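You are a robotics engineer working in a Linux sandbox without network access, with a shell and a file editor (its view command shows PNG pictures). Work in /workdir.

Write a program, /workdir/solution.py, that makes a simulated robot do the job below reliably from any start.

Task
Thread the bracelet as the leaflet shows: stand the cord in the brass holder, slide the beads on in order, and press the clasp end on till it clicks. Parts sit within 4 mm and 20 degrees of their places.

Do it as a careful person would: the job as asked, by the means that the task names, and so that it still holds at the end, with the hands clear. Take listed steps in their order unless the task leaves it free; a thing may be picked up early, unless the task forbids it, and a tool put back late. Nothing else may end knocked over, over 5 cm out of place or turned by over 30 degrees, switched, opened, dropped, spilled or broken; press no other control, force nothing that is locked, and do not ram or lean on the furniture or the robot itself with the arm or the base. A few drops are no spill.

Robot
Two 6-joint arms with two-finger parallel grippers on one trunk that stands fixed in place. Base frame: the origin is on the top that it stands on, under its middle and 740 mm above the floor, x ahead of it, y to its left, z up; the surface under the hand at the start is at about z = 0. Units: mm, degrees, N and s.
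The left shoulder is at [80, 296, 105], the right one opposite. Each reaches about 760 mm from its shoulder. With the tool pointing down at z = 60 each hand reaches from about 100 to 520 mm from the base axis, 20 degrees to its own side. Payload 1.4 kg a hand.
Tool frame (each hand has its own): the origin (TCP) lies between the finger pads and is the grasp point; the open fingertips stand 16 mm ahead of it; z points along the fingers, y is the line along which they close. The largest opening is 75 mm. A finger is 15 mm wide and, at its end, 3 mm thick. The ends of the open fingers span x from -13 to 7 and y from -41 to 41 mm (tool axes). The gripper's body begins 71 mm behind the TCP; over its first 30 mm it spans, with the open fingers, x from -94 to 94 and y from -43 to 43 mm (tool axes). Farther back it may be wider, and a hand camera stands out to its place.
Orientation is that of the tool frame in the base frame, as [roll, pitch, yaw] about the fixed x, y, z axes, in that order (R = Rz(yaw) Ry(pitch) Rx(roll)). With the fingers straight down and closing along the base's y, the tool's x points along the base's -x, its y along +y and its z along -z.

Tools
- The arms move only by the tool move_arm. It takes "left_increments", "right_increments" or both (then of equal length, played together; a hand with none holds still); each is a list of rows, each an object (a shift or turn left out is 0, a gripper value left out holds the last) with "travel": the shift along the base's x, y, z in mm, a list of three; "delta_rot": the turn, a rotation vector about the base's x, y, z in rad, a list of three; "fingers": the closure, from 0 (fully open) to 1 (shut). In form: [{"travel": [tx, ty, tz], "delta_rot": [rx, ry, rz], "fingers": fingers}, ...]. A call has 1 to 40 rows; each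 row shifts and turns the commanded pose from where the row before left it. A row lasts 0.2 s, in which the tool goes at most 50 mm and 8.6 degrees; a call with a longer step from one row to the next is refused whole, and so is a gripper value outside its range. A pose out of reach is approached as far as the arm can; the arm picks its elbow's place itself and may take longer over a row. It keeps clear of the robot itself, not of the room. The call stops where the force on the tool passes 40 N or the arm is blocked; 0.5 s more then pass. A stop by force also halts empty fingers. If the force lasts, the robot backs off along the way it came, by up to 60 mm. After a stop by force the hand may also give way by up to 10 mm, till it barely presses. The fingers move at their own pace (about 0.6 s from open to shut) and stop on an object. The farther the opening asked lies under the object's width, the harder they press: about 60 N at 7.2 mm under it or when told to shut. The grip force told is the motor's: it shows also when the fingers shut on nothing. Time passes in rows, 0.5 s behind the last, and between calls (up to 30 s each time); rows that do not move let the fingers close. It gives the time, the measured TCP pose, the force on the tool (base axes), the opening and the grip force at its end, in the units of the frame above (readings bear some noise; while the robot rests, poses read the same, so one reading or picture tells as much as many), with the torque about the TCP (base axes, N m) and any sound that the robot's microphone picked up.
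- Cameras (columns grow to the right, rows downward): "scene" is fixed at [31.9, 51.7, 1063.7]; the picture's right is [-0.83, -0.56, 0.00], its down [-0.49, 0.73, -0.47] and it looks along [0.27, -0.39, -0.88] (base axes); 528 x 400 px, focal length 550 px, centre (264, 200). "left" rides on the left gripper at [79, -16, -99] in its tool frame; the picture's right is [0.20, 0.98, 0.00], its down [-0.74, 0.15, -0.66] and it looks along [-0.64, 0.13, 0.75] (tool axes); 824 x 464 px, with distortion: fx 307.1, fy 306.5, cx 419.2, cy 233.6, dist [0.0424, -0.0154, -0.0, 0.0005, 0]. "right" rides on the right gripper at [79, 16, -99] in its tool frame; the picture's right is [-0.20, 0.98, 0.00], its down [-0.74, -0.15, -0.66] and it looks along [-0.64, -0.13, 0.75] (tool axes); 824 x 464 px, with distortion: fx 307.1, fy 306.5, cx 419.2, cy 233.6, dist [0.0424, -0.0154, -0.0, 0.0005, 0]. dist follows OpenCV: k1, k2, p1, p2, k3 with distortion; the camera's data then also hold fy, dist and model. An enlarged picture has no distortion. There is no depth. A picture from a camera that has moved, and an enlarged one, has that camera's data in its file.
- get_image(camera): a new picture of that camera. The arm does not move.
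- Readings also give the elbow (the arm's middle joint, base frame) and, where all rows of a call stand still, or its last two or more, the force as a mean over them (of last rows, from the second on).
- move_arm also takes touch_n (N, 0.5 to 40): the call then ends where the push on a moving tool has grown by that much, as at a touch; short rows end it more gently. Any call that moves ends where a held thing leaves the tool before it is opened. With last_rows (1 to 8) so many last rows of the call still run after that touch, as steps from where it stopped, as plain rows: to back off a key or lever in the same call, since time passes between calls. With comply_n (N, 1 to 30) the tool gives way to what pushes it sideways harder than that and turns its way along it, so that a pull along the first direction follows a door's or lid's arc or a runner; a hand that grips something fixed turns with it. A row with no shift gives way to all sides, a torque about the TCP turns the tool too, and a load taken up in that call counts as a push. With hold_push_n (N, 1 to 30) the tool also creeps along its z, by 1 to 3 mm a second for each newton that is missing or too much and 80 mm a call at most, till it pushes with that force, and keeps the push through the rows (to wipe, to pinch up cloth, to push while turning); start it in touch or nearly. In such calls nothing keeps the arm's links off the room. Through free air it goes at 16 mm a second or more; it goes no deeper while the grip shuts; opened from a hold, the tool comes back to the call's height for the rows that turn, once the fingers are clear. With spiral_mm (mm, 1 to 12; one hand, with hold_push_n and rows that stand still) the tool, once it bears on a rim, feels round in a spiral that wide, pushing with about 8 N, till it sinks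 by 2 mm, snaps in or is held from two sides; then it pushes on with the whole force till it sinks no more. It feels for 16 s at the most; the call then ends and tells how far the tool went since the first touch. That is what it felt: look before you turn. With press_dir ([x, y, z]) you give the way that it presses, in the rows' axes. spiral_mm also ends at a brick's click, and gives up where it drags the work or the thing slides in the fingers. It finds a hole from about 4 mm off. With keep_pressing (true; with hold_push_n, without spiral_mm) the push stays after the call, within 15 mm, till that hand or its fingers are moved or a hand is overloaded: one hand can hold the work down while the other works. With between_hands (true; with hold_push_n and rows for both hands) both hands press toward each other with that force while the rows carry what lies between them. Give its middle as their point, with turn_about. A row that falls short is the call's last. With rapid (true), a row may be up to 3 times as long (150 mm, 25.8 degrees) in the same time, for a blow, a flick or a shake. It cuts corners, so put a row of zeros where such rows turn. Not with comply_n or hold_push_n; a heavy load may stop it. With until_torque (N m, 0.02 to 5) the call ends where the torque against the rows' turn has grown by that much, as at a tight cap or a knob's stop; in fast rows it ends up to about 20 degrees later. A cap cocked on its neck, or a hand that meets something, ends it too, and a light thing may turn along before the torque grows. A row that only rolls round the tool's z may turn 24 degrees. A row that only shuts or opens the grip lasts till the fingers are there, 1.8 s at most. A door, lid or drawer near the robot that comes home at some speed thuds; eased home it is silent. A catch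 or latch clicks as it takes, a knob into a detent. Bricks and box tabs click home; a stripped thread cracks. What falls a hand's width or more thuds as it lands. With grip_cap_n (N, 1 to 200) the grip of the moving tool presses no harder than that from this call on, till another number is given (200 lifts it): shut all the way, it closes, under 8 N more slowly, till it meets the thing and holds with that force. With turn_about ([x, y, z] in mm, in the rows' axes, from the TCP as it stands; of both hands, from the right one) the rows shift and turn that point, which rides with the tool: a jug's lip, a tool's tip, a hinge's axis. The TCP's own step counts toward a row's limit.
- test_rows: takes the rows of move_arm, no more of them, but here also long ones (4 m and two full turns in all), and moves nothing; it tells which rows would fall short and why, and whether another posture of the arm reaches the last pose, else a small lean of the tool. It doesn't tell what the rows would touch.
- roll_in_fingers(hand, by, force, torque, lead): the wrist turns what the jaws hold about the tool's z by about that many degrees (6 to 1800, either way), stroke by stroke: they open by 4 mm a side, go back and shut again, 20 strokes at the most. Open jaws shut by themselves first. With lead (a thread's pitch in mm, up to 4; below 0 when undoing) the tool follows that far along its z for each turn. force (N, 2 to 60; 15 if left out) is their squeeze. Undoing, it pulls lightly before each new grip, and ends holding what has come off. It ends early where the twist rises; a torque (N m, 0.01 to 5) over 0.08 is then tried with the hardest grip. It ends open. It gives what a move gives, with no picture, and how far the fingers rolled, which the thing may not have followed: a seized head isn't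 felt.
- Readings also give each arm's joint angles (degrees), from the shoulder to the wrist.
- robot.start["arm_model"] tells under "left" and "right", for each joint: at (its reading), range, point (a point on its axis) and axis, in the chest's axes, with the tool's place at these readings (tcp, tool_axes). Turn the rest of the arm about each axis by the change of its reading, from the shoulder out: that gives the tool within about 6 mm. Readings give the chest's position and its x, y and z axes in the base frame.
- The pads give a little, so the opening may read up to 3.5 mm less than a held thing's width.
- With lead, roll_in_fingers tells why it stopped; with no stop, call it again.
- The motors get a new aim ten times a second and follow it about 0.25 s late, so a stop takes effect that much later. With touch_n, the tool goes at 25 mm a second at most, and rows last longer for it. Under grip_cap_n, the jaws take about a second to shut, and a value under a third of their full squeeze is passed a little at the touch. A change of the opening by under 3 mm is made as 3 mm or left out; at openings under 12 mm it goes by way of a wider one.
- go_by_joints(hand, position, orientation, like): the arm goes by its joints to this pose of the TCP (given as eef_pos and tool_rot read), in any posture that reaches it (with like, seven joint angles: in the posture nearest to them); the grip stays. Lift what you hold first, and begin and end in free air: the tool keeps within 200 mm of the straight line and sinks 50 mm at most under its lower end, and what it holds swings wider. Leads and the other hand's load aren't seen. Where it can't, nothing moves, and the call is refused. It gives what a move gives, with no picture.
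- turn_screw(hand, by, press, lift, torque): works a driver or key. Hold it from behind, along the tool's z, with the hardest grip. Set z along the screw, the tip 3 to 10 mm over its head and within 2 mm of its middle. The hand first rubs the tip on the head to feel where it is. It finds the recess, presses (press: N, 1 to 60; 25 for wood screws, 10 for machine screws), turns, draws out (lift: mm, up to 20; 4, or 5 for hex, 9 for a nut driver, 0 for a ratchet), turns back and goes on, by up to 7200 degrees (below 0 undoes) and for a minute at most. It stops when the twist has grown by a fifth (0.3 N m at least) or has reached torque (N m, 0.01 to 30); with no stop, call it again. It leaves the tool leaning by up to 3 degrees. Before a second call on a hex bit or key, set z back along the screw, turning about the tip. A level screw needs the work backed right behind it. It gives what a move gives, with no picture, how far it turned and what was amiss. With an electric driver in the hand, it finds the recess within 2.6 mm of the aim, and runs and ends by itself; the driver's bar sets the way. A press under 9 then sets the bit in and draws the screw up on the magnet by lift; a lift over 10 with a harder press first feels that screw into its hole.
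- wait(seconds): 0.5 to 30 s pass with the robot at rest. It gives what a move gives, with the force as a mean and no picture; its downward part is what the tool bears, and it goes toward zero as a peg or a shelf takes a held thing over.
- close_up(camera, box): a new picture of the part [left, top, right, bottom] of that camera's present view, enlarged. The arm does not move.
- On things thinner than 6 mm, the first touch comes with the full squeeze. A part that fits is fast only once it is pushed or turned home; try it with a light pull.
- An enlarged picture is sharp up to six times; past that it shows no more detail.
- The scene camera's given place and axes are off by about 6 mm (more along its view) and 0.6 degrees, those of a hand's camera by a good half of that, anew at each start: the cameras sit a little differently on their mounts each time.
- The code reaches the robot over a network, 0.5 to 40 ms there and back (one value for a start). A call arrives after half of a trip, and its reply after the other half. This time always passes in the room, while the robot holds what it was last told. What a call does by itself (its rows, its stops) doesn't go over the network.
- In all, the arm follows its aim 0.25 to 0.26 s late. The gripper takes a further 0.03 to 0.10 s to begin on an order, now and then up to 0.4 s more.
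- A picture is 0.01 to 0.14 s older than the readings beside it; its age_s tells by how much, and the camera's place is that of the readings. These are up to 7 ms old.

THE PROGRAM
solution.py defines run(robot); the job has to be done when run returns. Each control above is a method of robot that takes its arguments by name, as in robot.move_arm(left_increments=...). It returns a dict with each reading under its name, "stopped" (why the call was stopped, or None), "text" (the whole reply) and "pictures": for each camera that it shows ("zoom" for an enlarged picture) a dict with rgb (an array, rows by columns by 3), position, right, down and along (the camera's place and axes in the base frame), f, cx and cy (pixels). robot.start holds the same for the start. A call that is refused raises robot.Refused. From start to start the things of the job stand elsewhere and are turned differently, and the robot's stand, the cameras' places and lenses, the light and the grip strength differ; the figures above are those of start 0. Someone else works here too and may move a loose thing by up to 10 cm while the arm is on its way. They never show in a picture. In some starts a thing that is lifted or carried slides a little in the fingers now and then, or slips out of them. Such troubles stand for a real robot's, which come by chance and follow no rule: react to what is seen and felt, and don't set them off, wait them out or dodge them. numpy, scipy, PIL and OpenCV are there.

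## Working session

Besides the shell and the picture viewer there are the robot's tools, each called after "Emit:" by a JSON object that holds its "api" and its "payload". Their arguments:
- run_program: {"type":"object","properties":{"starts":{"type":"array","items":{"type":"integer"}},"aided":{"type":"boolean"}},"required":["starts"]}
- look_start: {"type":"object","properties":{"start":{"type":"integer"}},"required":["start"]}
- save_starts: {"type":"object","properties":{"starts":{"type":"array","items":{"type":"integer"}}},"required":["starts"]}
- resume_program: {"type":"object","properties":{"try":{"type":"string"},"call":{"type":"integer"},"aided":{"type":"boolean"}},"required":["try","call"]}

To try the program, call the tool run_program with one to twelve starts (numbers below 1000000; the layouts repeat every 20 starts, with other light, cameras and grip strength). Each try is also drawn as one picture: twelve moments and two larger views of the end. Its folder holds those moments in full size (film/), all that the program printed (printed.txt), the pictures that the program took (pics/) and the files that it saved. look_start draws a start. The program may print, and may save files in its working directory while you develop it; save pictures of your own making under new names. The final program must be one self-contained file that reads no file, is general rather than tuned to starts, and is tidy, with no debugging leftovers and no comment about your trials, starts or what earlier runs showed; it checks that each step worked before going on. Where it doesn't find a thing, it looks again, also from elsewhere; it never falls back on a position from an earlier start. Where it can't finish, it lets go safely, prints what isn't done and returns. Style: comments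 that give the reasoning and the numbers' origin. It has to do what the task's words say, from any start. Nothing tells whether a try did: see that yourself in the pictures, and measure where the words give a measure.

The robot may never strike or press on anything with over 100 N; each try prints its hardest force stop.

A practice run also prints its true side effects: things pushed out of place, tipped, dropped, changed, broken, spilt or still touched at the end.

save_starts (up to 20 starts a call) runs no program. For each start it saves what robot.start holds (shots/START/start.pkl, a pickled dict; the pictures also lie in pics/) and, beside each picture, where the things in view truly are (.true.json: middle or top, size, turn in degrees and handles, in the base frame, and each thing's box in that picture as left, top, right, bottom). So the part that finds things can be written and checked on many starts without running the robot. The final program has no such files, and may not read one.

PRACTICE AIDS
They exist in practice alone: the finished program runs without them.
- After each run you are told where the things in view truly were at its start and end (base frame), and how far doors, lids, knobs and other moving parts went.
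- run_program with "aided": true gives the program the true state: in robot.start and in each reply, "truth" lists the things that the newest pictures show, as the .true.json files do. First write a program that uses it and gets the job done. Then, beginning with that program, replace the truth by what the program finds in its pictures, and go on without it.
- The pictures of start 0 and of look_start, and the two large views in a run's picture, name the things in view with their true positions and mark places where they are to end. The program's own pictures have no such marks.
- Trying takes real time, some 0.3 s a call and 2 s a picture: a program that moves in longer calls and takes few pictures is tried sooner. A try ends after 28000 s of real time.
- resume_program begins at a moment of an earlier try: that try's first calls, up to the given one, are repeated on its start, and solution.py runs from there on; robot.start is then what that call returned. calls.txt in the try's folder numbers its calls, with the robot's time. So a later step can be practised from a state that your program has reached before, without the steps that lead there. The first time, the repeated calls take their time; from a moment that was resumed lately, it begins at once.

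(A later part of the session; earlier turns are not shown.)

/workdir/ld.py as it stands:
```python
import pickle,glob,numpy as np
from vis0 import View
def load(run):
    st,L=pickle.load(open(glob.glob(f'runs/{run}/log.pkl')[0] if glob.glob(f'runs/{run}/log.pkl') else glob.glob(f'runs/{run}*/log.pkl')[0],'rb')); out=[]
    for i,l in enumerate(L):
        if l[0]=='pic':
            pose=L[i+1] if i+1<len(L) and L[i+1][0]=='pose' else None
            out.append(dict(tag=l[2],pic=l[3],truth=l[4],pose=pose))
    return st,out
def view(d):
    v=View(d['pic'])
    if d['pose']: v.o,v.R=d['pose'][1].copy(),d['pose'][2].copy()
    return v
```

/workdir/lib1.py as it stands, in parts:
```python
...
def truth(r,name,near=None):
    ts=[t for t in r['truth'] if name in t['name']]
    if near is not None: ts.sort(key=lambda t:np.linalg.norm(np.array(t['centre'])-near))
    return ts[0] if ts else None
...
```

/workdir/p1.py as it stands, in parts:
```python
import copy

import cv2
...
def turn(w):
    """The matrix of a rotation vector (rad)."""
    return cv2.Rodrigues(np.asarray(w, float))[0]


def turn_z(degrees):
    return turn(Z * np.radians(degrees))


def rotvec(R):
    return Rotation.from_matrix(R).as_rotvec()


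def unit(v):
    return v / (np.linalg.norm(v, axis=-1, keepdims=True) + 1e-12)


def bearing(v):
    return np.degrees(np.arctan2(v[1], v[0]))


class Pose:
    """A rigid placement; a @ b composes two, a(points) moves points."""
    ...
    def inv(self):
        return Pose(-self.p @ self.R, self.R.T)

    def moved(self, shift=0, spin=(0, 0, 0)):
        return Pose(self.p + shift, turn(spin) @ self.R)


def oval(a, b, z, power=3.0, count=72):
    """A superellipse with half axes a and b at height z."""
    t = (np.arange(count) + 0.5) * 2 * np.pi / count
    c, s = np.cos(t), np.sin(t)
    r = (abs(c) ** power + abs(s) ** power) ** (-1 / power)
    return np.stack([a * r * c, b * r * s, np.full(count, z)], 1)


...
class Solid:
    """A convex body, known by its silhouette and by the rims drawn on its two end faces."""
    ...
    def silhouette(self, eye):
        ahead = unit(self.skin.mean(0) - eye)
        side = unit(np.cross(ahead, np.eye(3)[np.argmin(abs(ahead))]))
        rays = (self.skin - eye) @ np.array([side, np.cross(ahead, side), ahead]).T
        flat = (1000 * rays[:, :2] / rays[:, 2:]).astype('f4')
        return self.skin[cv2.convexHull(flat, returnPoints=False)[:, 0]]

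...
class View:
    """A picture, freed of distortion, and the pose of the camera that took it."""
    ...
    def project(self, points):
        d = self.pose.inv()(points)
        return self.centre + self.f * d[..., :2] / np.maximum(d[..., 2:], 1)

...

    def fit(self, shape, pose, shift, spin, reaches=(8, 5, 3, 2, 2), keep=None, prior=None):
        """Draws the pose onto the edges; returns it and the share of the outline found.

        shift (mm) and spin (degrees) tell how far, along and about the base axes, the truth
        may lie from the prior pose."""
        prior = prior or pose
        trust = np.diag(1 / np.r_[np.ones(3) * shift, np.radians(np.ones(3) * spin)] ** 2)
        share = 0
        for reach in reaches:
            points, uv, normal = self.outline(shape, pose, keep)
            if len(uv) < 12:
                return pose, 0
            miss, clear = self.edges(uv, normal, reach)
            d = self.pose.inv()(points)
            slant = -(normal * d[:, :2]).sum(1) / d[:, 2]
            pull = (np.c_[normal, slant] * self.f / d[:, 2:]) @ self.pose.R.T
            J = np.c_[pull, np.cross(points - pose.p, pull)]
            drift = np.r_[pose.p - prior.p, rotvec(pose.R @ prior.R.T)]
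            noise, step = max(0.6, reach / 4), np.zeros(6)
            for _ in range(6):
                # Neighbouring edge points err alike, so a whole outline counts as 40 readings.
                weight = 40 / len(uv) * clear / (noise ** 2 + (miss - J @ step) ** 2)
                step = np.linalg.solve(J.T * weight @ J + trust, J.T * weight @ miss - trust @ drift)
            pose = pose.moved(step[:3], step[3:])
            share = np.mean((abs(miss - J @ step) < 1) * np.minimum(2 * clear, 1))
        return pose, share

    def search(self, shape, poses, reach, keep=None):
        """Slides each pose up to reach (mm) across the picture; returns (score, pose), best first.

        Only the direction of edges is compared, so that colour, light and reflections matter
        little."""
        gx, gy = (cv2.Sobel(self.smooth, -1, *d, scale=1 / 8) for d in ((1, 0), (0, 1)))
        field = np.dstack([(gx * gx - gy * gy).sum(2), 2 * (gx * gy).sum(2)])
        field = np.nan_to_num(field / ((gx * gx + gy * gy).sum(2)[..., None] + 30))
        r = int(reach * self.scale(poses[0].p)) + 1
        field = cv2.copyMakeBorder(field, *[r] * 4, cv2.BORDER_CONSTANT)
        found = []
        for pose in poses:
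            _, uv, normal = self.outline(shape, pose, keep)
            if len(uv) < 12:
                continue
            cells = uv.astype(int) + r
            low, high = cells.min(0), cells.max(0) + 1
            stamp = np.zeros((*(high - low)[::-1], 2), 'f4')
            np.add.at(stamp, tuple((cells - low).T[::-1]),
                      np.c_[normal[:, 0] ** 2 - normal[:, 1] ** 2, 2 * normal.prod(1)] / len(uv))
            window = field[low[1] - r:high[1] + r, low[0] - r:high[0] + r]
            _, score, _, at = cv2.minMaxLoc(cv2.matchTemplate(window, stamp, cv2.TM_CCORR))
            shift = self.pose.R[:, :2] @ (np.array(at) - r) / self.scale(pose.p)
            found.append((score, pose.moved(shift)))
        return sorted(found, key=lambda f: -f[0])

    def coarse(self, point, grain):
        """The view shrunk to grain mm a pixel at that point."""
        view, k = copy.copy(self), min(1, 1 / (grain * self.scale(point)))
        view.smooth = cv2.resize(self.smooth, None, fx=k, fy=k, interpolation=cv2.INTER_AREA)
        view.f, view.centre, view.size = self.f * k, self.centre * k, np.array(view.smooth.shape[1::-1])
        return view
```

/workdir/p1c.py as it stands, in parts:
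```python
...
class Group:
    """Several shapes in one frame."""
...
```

```bash
cd /workdir; python - <<'E'
from ld import load
import numpy as np
st,D=load('011_start3')
for d in D[:3]: p=d['pic']; print(d['tag'],p['position'],p['right'],p['along'],p['f'],p['cx'],p['cy'],p['rgb'].shape)
print(st['right_eef_pos'],st['right_tool_rot'],st['chest position'],st['chest axes'],type(st['chest axes']))
E
grep -rh "fall short\|falls short" runs/*/printed.txt | head -3 | cut -c1-600; tail -1 runs/012_start10/printed.txt | cut -c1-600; head -12 runs/010_start18/calls.txt | cut -c1-200; grep -h "^r t" runs/008_start18/printed.txt | sed -n '5,30p' | cut -c1-170
```

```text
('survey', -35) [ 144.2 -336.8  260.2] [0.7276 0.6859 0.0122] [ 0.5032 -0.5216 -0.689 ] 307.1 419.2 233.6 (464, 824, 3)
tips [ 144.2 -336.8  260.2] [0.7276 0.6859 0.0122] [ 0.5032 -0.5216 -0.689 ] 976.3 426.8 353.5 (460, 824, 3)
('survey', 0) [ 150.2 -282.9  260.3] [0.202  0.9792 0.021 ] [ 0.7023 -0.1299 -0.6999] 307.1 419.2 233.6 (464, 824, 3)
[397.1, -296.4, 118.5] [179.7, -2.1, -179.8] [-0.2, -0.1, 105.0] [[1.0, 0.0, 0.0], [0.0, 1.0, 0.0], [0.0, 0.0, 1.0]] <class 'list'>
TEST crystal barrel [239.0, -285.0, 14.0] -91.0 right hand would fall short: row 1, 2 (row 1: the arm would meet the robot's body; short by 5.0 mm and 0.0 degrees; no clear posture reaches the last pose from here; it does with the tool turned by [-13.0, 0.0, -7.0] degrees about the base axes)
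TEST red ceramic bead [211.0, -411.0, 11.0] -125.0 right hand would fall short: row 1, 2 (row 1: the arm would meet the robot's body; short by 30.0 mm and 7.0 degrees; no clear posture reaches the last pose from here; it does with the tool turned by [-22.0, 15.0, -14.0] degrees about the base axes)
TEST ceramic bead tray [212.0, -274.0, 7.0] -55.0 right hand would fall short: row 1, 2 (row 1: the arm would meet the robot's body; short by 37.0 mm and 12.0 degrees; no clear posture reaches the last pose from here; it does with the tool turned by [11.0, 8.0, 7.0] degrees about the base axes)
{'stopped': None, 'text': 'every row is in reach', 'every row is in reach': '', 'truth': [{'name': 'silver ribbed spacer', 'centre': [213.0, -114.0, 9.0], 'size': [15.0, 11.0, 9.0], 'yaw': -50.0, 'tilt': 0, 'foot_top_z': [4.0, 13.0]}, {'name': 'teal ceramic bead', 'centre': [261.0, -443.0, 11.0], 'size': [18.0, 14.0, 13.0], 'yaw': -109.0, 'tilt': 0, 'foot_top_z': [4.0, 17.0]}, {'name': 'gold barrel bead', 'centre': [174.0, -138.0, 10.0], 'size': [16.0, 12.0, 11.0], 'yaw': -79.0, 'tilt': 0, 'foot_top_z': [4.0, 15.0]}, {'name': 'red ceramic bead', 'centre': [307.0, -449.0, 11.0], 'size': [18.0, 
1 3.1 s move_arm
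2 3.2 s close_up
3 6.3 s move_arm
4 6.4 s get_image
5 8.9 s move_arm
6 8.9 s get_image
7 10.9 s move_arm
8 10.9 s close_up
9 12.3 s move_arm
10 13.2 s move_arm
11 13.2 s close_up
12 14.0 s move_arm
r t 12.3 cmd [364.38 -79.59 147.27] err [-1.08 -0.31  0.43] [-0.29 -0.34  0.  ] F [-0.4 -0.5 -1.4] w 40.0 q [ 36.8  18.8  76.6  71.5 100.7  35.4] {}
r t 13.2 cmd [365.36 -79.3  146.88] err [-1.36 -0.3   0.12] [-0.29 -0.34  0.  ] F [-1.3 -0.3 -1.5] w 40.0 q [ 36.8  19.   76.4  71.5 100.7  35.4] {}
r t 14.0 cmd [364.76 -79.69 147.77] err [-1.16 -0.01 -0.77] [-0.29 -0.41 -0.01] F [-0.8 -0.3 -0.6] w 40.0 q [ 36.9  19.   76.4  71.6 100.7  35.4] {}
r t 14.9 cmd [365.8  -79.68 148.47] err [-0.9  -0.22  0.83] [ 0.09 -0.31 -0.1 ] F [-0.9 -0.2 -1. ] w 40.0 q [ 36.6  19.2  75.6  72.  100.4  35.3] {}
r t 15.9 cmd [365.67 -79.49 147.09] err [-0.57  0.09  2.01] [ 0.09 -0.41 -0.1 ] F [ 0.4  0.1 -0.2] w 40.0 q [ 36.6  19.2  75.7  71.9 100.4  35.3] {}
r t 18.6 cmd [365.67 -79.49 147.09] err [-0.97  0.59 -0.29] [-0.01  0.09  0.17] F [-0.4 -0.4 -0.3] w 9.0 q [ 36.6  19.6  75.7  72.  100.2  35.2] {}
r t 19.5 cmd [365.67 -79.49 147.09] err [-0.97  0.59 -0.29] [-0.01  0.09  0.17] F [0.3 0.3 0.2] w 9.0 q [ 36.6  19.6  75.7  72.  100.2  35.2] {}
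r t 21.2 cmd [364.7 -78.9 191.8] err [-1.9 -1.  -0.6] [-0.01  0.09  0.17] F [-0.8 -1.2 -1.5] w 9.0 q [ 36.7  22.   62.   83.3 100.2  35.1] {}
r t 23.7 cmd [ 378.72 -195.92  188.8 ] err [-0.32 -0.28 -2.3 ] [-0.37  0.38  0.09] F [-0.5  0.3 -0.9] w 9.0 q [18.8 11.1 77.5 76.6 95.7 16.5] {}
r t 24.9 cmd [ 376.81 -198.    178.16] err [-0.31 -0.5   0.94] [ 0.1  -0.08  0.25] F [ 0.5 -0.5 -0.5] w 9.0 q [18.8 11.2 79.  76.2 96.6 17.1] {}
r t 25.8 cmd [ 377.09 -197.56  177.31] err [-0.49 -0.24  0.69] [ 0.1  -0.08  0.25] F [-0.5  0.3 -0.2] w 9.0 q [18.9 11.2 79.2 76.  96.6 17.1] {}
r t 26.6 cmd [ 377.57 -198.2   171.62] err [-0.77 -0.3  -0.72] [-0.    0.22  0.23] F [0.7 0.5 1.2] w 9.0 q [18.9 11.2 80.9 74.6 96.6 17.1] {}
r t 27.5 cmd [ 378.27 -197.93  172.27] err [-1.47 -0.47 -1.37] [-0.    0.22  0.23] F [-0.8  0.6 -1.6] w 9.0 q [18.9 11.2 80.9 74.6 96.6 17.1] {}
r t 28.5 cmd [ 378.96 -197.75  172.92] err [-0.96  0.35 -0.92] [0.   0.02 0.23] F [-1.4 -0.4 -1.6] w 9.0 q [18.9 11.4 80.5 74.7 96.6 17.1] {}
r t 29.4 cmd [ 378.58 -198.48  172.58] err [-0.48  0.78 -0.58] [0.   0.02 0.23] F [-0.8  0.9 -0.5] w 9.0 q [18.9 11.3 80.5 74.7 96.6 17.1] {}
r t 31.4 cmd [ 378.  -198.8  155.3] err [0. 0. 0.] [-0.09  0.02  0.1 ] F [-1.4  0.1 -1.5] w 9.0 q [18.8 10.7 85.1 70.7 96.7 17.1] {'stopped': 'stopped in row 7 (right han
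r t 32.4 cmd [ 378.  -198.8  155.3] err [-0.2  0.4 -0.1] [-0.09  0.02  0.2 ] F [-0.6 -0.1  0.1] w 9.0 q [18.9 10.7 85.2 70.7 96.7 17.1] {}
r t 33.7 cmd [ 378.  -198.8  155.3] err [ 0.3  0.8 -0.2] [-0.1   0.12  0.2 ] F [-1.2 -0.5 -1.8] w 30.0 q [18.9 10.8 85.1 70.7 96.7 17.1] {}
r t 34.7 cmd [ 338.3 -198.   175.1] err [ 2.2  0.3 -0.7] [0.1  0.02 0.25] F [3.5 0.9 2.5] w 30.0 q [21.1  3.7 88.7 74.5 97.  19.2] {}
r t 36.2 cmd [ 247.38 -197.7   229.04] err [1.32 0.3  0.16] [ 0.13 -0.24  0.06] F [ 1.1 -0.6 -0.7] w 27.0 q [ 35.7 -21.1  98.4  78.8 106.9  30.8] {}
r t 38.8 cmd [250.7  -35.11  91.95] err [ 1.2  -1.29  1.85] [ 0.05  0.07 -0.13] F [-0.2 -0.4 -0.3] w 27.0 q [ 59.2   0.5 112.1  46.6 109.6  38.4] {}
r t 40.2 cmd [253.27 -29.44  47.52] err [ 1.63 -0.06  2.48] [ 0.08 -0.11 -0.04] F [0.6 0.4 0.5] w 27.0 q [ 59.5   3.3 119.8  34.7 109.6  38.2] {}
r t 41.4 cmd [253.42 -28.81  25.54] err [1.58 0.21 2.96] [ 0.16 -0.25  0.13] F [-1.  -0.8  1. ] w 27.0 q [ 59.5   5.3 122.9  29.6 109.7  38.2] {}
r t 42.3 cmd [252.01 -28.99  22.88] err [ 1.59 -0.31  2.32] [ 0.05 -0.18  0.28] F [-0.1  0.4 -0.1] w 27.0 q [ 59.7   5.4 123.5  28.9 109.7  38.2] {}
r t 43.2 cmd [251.85 -28.55  23.19] err [ 0.55 -0.25  1.31] [-0.07 -0.11  0.33] F [-0.7 -0.8  0.4] w 27.0 q [ 59.9   5.6 123.5  28.9 109.7  38.3] {}
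r t 45.1 cmd [251.85 -28.55  23.19] err [1.35 0.25 1.51] [ 0.16 -0.25  0.23] F [-0.3 -0.3  0.1] w 14.0 q [ 59.8   5.6 123.5  28.7 109.7  38.4] {}
```

```bash
cd /workdir; python - <<'E'
s=open('p1.py').read()
s=s.replace('''    def search(self, shape, poses, reach, keep=None):''','''    def match(self, shape, pose, shift, spin, grain, keep=None, prior=None):
        """Fits from coarse (grain mm a pixel) to fine; the share is that of the coarse fit."""
        prior = prior or pose
        pose, share = self.coarse(pose.p, grain).fit(shape, pose, shift, spin, (6, 4, 3, 2), keep, prior)
        return self.fit(shape, pose, shift, spin, (3, 2, 2), keep, prior)[0], share

    def colour(self, shape, pose, white):
        """Hue (degrees) and saturation of what lies inside the shape's silhouette."""
        uv = self.project(pose(0.85 * shape.silhouette(pose.inv()(self.pose.p))))
        mask = cv2.fillConvexPoly(np.zeros(self.smooth.shape[:2], 'u1'), uv.astype('i4'), 1)
        hue, saturation, _ = colorsys.rgb_to_hsv(*(cv2.mean(self.smooth, mask)[:3] / white + 1e-3))
        return 360 * hue, saturation

    def search(self, shape, poses, reach, keep=None):''')
s=s.replace("import copy\n","import colorsys\nimport copy\n")
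s=s.replace("def fit(self, shape, pose, shift, spin, reaches=(8, 5, 3, 2, 2), keep","def fit(self, shape, pose, shift, spin, reaches, keep")
open('p1.py','w').write(s)
E
cat > p1b.py <<'E'


# The sizes below are the parts' own (mm), measured with this robot's camera.

def barrel(a, b, height, taper, power, crease=True, cap=None):
    """A bead about its middle, long axis along x: its wall draws in by taper toward both ends."""
    skin = [oval(a - taper * abs(z) ** power, b - taper * abs(z) ** power, z * height / 2)
            for z in np.sin(np.linspace(-np.pi / 2, np.pi / 2, 15))]
    bottom, top = [[oval(*HOLE, z)] + [oval(a - taper, b - taper, z)] * crease
                   for z in (-height / 2, height / 2)]
    solid = Solid(skin, [oval(cap, cap, height / 2, 2)] if cap else top, bottom)
    solid.half = np.array([a, b, height / 2])
    return solid


HOLE = 5.9, 3.97
CERAMIC = barrel(8.95, 7.12, 12.92, 1.19, 4.1)
# Each kind's shape, hue (degrees; None for silver) and range of saturation. The two spares,
# a blue and a copper bead, have hues of 231 and 20 and so match none of these.
KINDS = {
    'spacer': (barrel(7.47, 5.55, 8.93, 0.4, 8.7, crease=False), None, (0, 0.2)),
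    'teal': (CERAMIC, 181, (0.35, 1)),
    'gold': (barrel(8.02, 6.1, 10.9, 0.8, 2.2), 41, (0.52, 1)),
    'red': (CERAMIC, 359, (0.35, 1)),
    'crystal': (barrel(7.6, 5.67, 19.9, 0.38, 29), 40, (0.14, 0.5)),
    'clasp': (barrel(7.47, 5.52, 16.0, 0.53, 30, crease=False, cap=3.27), None, (0, 0.2)),
}
# The leaflet's order, from the holder up.
ORDER = 'spacer', 'teal', 'gold', 'red', 'crystal', 'red', 'gold', 'teal', 'spacer', 'clasp'
E
cat >> p1c.py <<'E'
# The cord is stiff: an oval shaft with a chamfered tip, on a silver foot.
CORD_LENGTH, FOOT_HEIGHT = 195, 20
FOOT = Solid([oval(7.5 - inset, 5.5 - inset, z) for inset, z in ((0.6, 0), (0, 1), (0, 19), (0.6, 20))])
SHAFT = Solid([oval(4.98, 2.9, z, 3.3) for z in (FOOT_HEIGHT, CORD_LENGTH)], step=1)
CORD = Group(FOOT, SHAFT)
TIP = Solid([oval(4.98, 2.9, -60, 3.3), oval(4.98, 2.9, -1.13, 3.3), oval(4.03, 2.07, 0, 3.3)],
            top=[oval(4.03, 2.07, 0, 3.3)], step=0.3)
# Heights over the bench: the floors of the block's and the holder's sockets, the holder's top.
BLOCK_FLOOR, HOLDER_FLOOR, HOLDER_TOP = 6, 14, 30
E
cat > p2.py <<'E'


class GiveUp(Exception):
    """The job cannot go on; the text tells why."""


class Slipped(Exception):
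    """What the fingers held has left them."""


def axes_for(heading, lean):
    """Tool axes: fingers down, leaning toward heading (degrees), closing across it."""
    return turn_z(heading) @ turn(-Y * np.radians(lean)) @ np.diag([-1, 1, -1])


def polar(azimuth, radius):
    return radius * turn_z(azimuth) @ X


def row_between(a, b):
    return {'travel': (b.p - a.p).tolist(), 'delta_rot': rotvec(b.R @ a.R.T).tolist()}


class Kinematics:
    """The right arm, from the model that the robot gives of itself."""

    MOVING = [0, 1, 3, 4, 5, 6]  # the third of the seven listed joints is a dummy
    STIFFNESS = np.array([80, 80, 80, 10, 10, 10])  # N m/rad, from how each yields to a load

    def __init__(self, start):
        model = start['arm_model']['right']
        chest = Pose(start['chest position'], np.transpose(start['chest axes']))
        self.at, self.range, points, axes = (np.array(model[key])[self.MOVING]
                                             for key in ('at', 'range', 'point', 'axis'))
        self.points, self.axes = chest(points), unit(axes @ chest.R.T)
        self.tool = chest @ Pose(model['tcp'], Rotation.from_matrix(np.transpose(model['tool_axes'])).as_matrix())
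        self.base = self.points[0] * [1, 1, 0]

    def forward(self, joints):
        """The tool's pose, and each joint's point and axis."""
        link, points, axes = Pose(), [], []
        for point, axis, angle in zip(self.points, self.axes, np.radians(joints - self.at)):
            points.append(link(point))
            axes.append(link.R @ axis)
            R = turn(axis * angle)
            link = link @ Pose(point - R @ point, R)
        return link @ self.tool, np.array(points), np.array(axes)

    def solve(self, pose, spare=2):
        """Joint angles, elbow up and spare degrees short of every limit; None if there are none."""
        azimuth = bearing(pose.p - self.base)
        joints = np.array([azimuth, 10, 90, 60, 90, (azimuth - bearing(pose.R[:, 1]) + 270) % 360 - 180])
        for _ in range(50):
            tool, points, axes = self.forward(joints)
            error = np.r_[pose.p - tool.p, 200 * rotvec(pose.R @ tool.R.T)]
            if abs(error).max() < 0.05:
                room = np.minimum(joints - self.range[:, 0], self.range[:, 1] - joints)
                return joints if room.min() >= spare else None
            J = np.vstack([np.cross(axes, tool.p - points).T, 200 * axes.T])
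            step = np.degrees(np.linalg.solve(J.T @ J + 25 * np.eye(6), J.T @ error))
            joints = joints + step * min(1, 20 / abs(step).max())
        return None


class Hand:
    """The right hand and its camera.

    The motors' readings are some degrees off the truth. Hence poses are kept in a frame that is
    levelled anew at each place (see level), and whatever must be exact is measured in the same
    picture, or the same posture, as the thing it has to meet."""

    # Boxes round the fingers, the body with the camera, and the wrist (tool axes, low and high corner).
    BOXES = np.array([[(-40, -40, -71), (10, 40, 16)], [(-94, -43, -130), (105, 45, -71)],
                      [(-40, -40, -190), (45, 40, -130)]])

    def __init__(self, robot):
        self.robot, self.model = robot, Kinematics(robot.start)
        self.tilt, self.rise = np.eye(3), 0.0
        self.holding, self.heard = False, ''
        self.bench = None  # the holder's pose, which tells where wall, leaflet and loom are
        self.cord = None  # where the cord stands
        self.note(robot.start)
        self.given_mount = self.read.inv() @ View(robot.start['pictures']['right']).pose
        self.mount = self.given_mount

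    def note(self, reply):
        self.read = Pose(reply['right_eef_pos'],
                         Rotation.from_euler('xyz', reply['right_tool_rot'], degrees=True).as_matrix())
        self.joints = np.array(reply['right_joint angles'])[Kinematics.MOVING]
        self.width = reply['right_width']
        self.heard += str(reply.get('heard', ''))

    def levelled(self, read):
        return Pose(read.p + self.rise * Z, self.tilt @ read.R)

    def as_read(self, pose):
        return Pose(pose.p - self.rise * Z, self.tilt.T @ pose.R)

    @property
    def pose(self):
        return self.levelled(self.read)

    def level(self, seen):
        """Corrects the frame by a thing known to stand flat on the bench; returns its new pose."""
        upright = turn(np.cross(seen.R[:, 2], Z))
        place = self.pose.p + upright @ (seen.p - self.pose.p)
        self.tilt, self.rise = upright @ self.tilt, self.rise - place[2]
        return Pose(place * [1, 1, 0], upright @ seen.R)

    def look(self, point=None, span=0):
        """A picture; with a point, enlarged so that span (mm) about it fills the height."""
        if point is None:
            picture = self.robot.get_image(camera='right')['pictures']['right']
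        else:
            wide = self.robot.start['pictures']['right']
            size = np.array(wide['rgb'].shape[1::-1])
            x, y, depth = (self.pose @ self.mount).inv()(point)
            k = wide['f'] / max(depth, 1)
            half = size / 2 * np.clip(k * span / size[1], 1 / 6, 1)
            middle = np.clip([wide['cx'] + k * x, wide['cy'] + k * y], half, size - half)
            box = [int(round(edge)) for edge in (*(middle - half), *(middle + half))]
            picture = self.robot.close_up(camera='right', box=box)['pictures']['zoom']
        view = View(picture)
        self.read = view.pose @ self.given_mount.inv()
        view.pose = self.pose @ self.mount
        return view

    def send(self, rows, **options):
        """Plays the rows; returns whether they ran to their end."""
        for first in range(0, len(rows), 40):
            reply = self.robot.move_arm(right_increments=rows[first:first + 40], **options)
            self.note(reply)
            if self.holding and self.width < 3:
                self.holding = False
                raise Slipped
            if reply['stopped']:
                return False
        return True

    def move(self, shift, spin=np.zeros(3), pace=25):
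        """A straight move from where the last one ended, at most pace mm and 6 degrees a row."""
        count = int(max(np.linalg.norm(shift) / pace, np.degrees(np.linalg.norm(spin)) / 6)) + 1
        row = {'travel': (shift / count).tolist(), 'delta_rot': (spin / count).tolist()}
        return self.send([row] * count + [{}])

    def go(self, goal, within=None, pace=25):
        """Goes straight to the goal; with within (mm), adds what the joints' friction held back."""
        self.move(goal.p - self.pose.p, rotvec(goal.R @ self.pose.R.T), pace)
        gain = np.ones(3)
        for _ in range(10 if within else 0):
            before, spin = self.pose.p, rotvec(goal.R @ self.pose.R.T)
            error, crooked = goal.p - before, np.degrees(np.linalg.norm(spin)) > 1
            if np.linalg.norm(error) < within and not crooked:
                break
            error *= abs(error) > within / 3
            self.move(np.clip(error * gain, -4, 4), 0.7 * spin * crooked)
            # Along an axis that stuck fast, the next step has more of the dead band to cross.
            gain = np.where((self.pose.p - before) * error < 0.3 * error ** 2, 1.7, 0.8)

    def open(self, width):
        self.holding = False
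        self.send([{'fingers': 1 - width / 75}])

    def close(self, force):
        self.send([{'fingers': 1}, {}], grip_cap_n=force)

    def lower(self, depth):
        """Goes down by depth (mm) unless something bears the hand; returns how far it got.

        The arm is so soft (about 2 mm a newton) that trailing its aim by 5 mm is a light touch."""
        start, asked = self.pose.p[2], 0
        while asked - (start - self.pose.p[2]) < 5 and start - self.pose.p[2] < depth - 1:
            step = min(4, depth - (start - self.pose.p[2]))
            self.move(-step * Z, pace=2)
            asked += step
        return start - self.pose.p[2], asked - (start - self.pose.p[2])

    def push(self, point, forces, done):
        """Pushes straight down at a point of the tool with each force (N) in turn, until done().

        A plain downward aim would bend the soft wrist and shove the work sideways. So each joint
        is aimed off by just the angle that its share of the force will bend it back."""
        start, joints = self.read, self.joints
        _, points, axes = self.model.forward(joints)
        lever = np.cross(axes, start(point) - points)[:, 2] / 1000
        aim, aims = self.model.forward(joints)[0], []
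        shift, spin = np.zeros(3), np.zeros(3)
        for force in forces:
            aims.append(aim)
            aim = self.model.forward(joints - np.degrees(lever * force / Kinematics.STIFFNESS))[0]
            aim = aim.moved(shift, spin)
            if not self.send([row_between(aims[-1], aim), {}, {}]):
                return done()
            if done():
                break
            # What the model misses shows as a sideways or turning drift, and is fed back.
            drift = rotvec(start.R @ self.read.R.T)
            aside = (start(point) - self.read(point)) * [1, 1, 0] - np.cross(drift, self.read.R @ point)
            shift, spin = shift + 0.6 * aside, spin + 0.6 * drift
        back = [aim] + aims[::-1]
        self.send([row_between(a, b) for a, b in zip(back, back[1:])] + [{}])
        return done()

    def clearance(self, joints):
        """How far (mm) the arm stays from the standing cord and from what bounds the bench."""
        read, points, _ = self.model.forward(joints)
        tool, gap = self.levelled(read), np.inf
        arm = np.vstack([points[2:5], (points[2] + points[3]) / 2])
        if self.cord is not None:
            rod = self.cord * [1, 1, 0] + np.arange(20, 220, 10)[:, None] * Z
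            local = tool.inv()(rod)[:, None]
            outside = np.maximum(0, np.maximum(self.BOXES[:, 0] - local, local - self.BOXES[:, 1]))
            gap = min(np.linalg.norm(outside, axis=2).min() - 5,
                      np.linalg.norm(rod[:, None] - arm, axis=2).min() - 60)
        if self.bench is not None:
            corners = tool([c for box in self.BOXES for c in itertools.product(*box.T)])
            for places, radius in ((corners, 0), (arm, 55)):
                # From the holder: the wall is 345 mm to the right, the loom's parts (135 high)
                # begin 350 mm to the left, the leaflet leans back from 145 mm behind.
                right, behind, up = self.bench.inv()(places).T
                bounds = [345 - right, np.maximum(350 + right, up - 135), 145 + 0.25 * up - behind]
                gap = min(gap, np.min(bounds) - radius)
        return gap

    def lookout(self, azimuth, radius=180, lean=5):
        """A pose drawn in toward the arm's base, where it can swing past everything on the bench."""
        return Pose(self.model.base + polar(azimuth, radius) + 170 * Z, axes_for(azimuth, lean))

    def allows(self, pose, margin=12):
        """The joint angles for a pose that is in reach and clear of things, else None."""
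        joints = self.model.solve(self.as_read(pose))
        return joints if joints is not None and self.clearance(joints) >= margin else None

    def route(self, goal, then=()):
        """Rows of a clear way to the goal, from which the poses in then can be reached; or None."""
        ends = [self.allows(pose) for pose in (goal, *then)]
        if any(end is None for end in ends):
            return None
        start, end = self.joints, ends[0]
        margin = min(25, self.clearance(start), self.clearance(end)) - 3
        floor = min(55, self.pose.p[2], goal.p[2]) - 5
        first, last = (self.model.solve(self.lookout(joints[0])) for joints in (start, end))
        for via in ([], [last], [first], [first, last]):
            stops = [start, *via, end]
            # Steps of 3.5 degrees at the shoulder and 6 at the wrist stay within a row's limits.
            path = [start] + [joints for a, b in zip(stops, stops[1:]) for joints in np.linspace(
                a, b, int(max(abs(b - a)[:3].max() / 3.5, abs(b - a)[3:].max() / 6)) + 2)[1:]]
            poses = [self.model.forward(joints)[0] for joints in path]
            if min(pose.p[2] for pose in poses) + self.rise < floor or min(map(self.clearance, path)) < margin:
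                continue
            # Only the robot knows whether the hand would meet its own body.
            probe = poses[:-1:len(poses) // 25 + 2] + [poses[-1]] + [self.as_read(pose) for pose in then]
            verdict = self.robot.test_rows(right_increments=[row_between(*ab) for ab in zip(probe, probe[1:])])
            if 'every row is in reach' in verdict['text']:
                return self.rows_along(poses)
            short = re.search(r'row (\d+)', verdict['text'])
            if short and int(short[1]) >= len(probe) - 1 - len(then):
                return None
        return None

    @staticmethod
    def rows_along(poses):
        rows = []
        for row in map(row_between, poses, poses[1:]):
            count = int(max(np.linalg.norm(row['travel']) / 45, np.linalg.norm(row['delta_rot']) / 0.14)) + 1
            rows += [{key: [x / count for x in value] for key, value in row.items()}] * count
        return rows + [{}]

    def travel(self, goal, then=()):
        """Goes to the goal by a clear way; returns False if there is none."""
        rows = self.route(goal, then)
        if rows is None:
            return False
        if not self.send(rows) or np.linalg.norm(self.pose.p - goal.p) > 25:
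            raise GiveUp('the arm was stopped on its way')
        return True
E
sed -i 's/^import copy$/import copy\nimport itertools\nimport re/' p1.py
```

```text
(no output)
```

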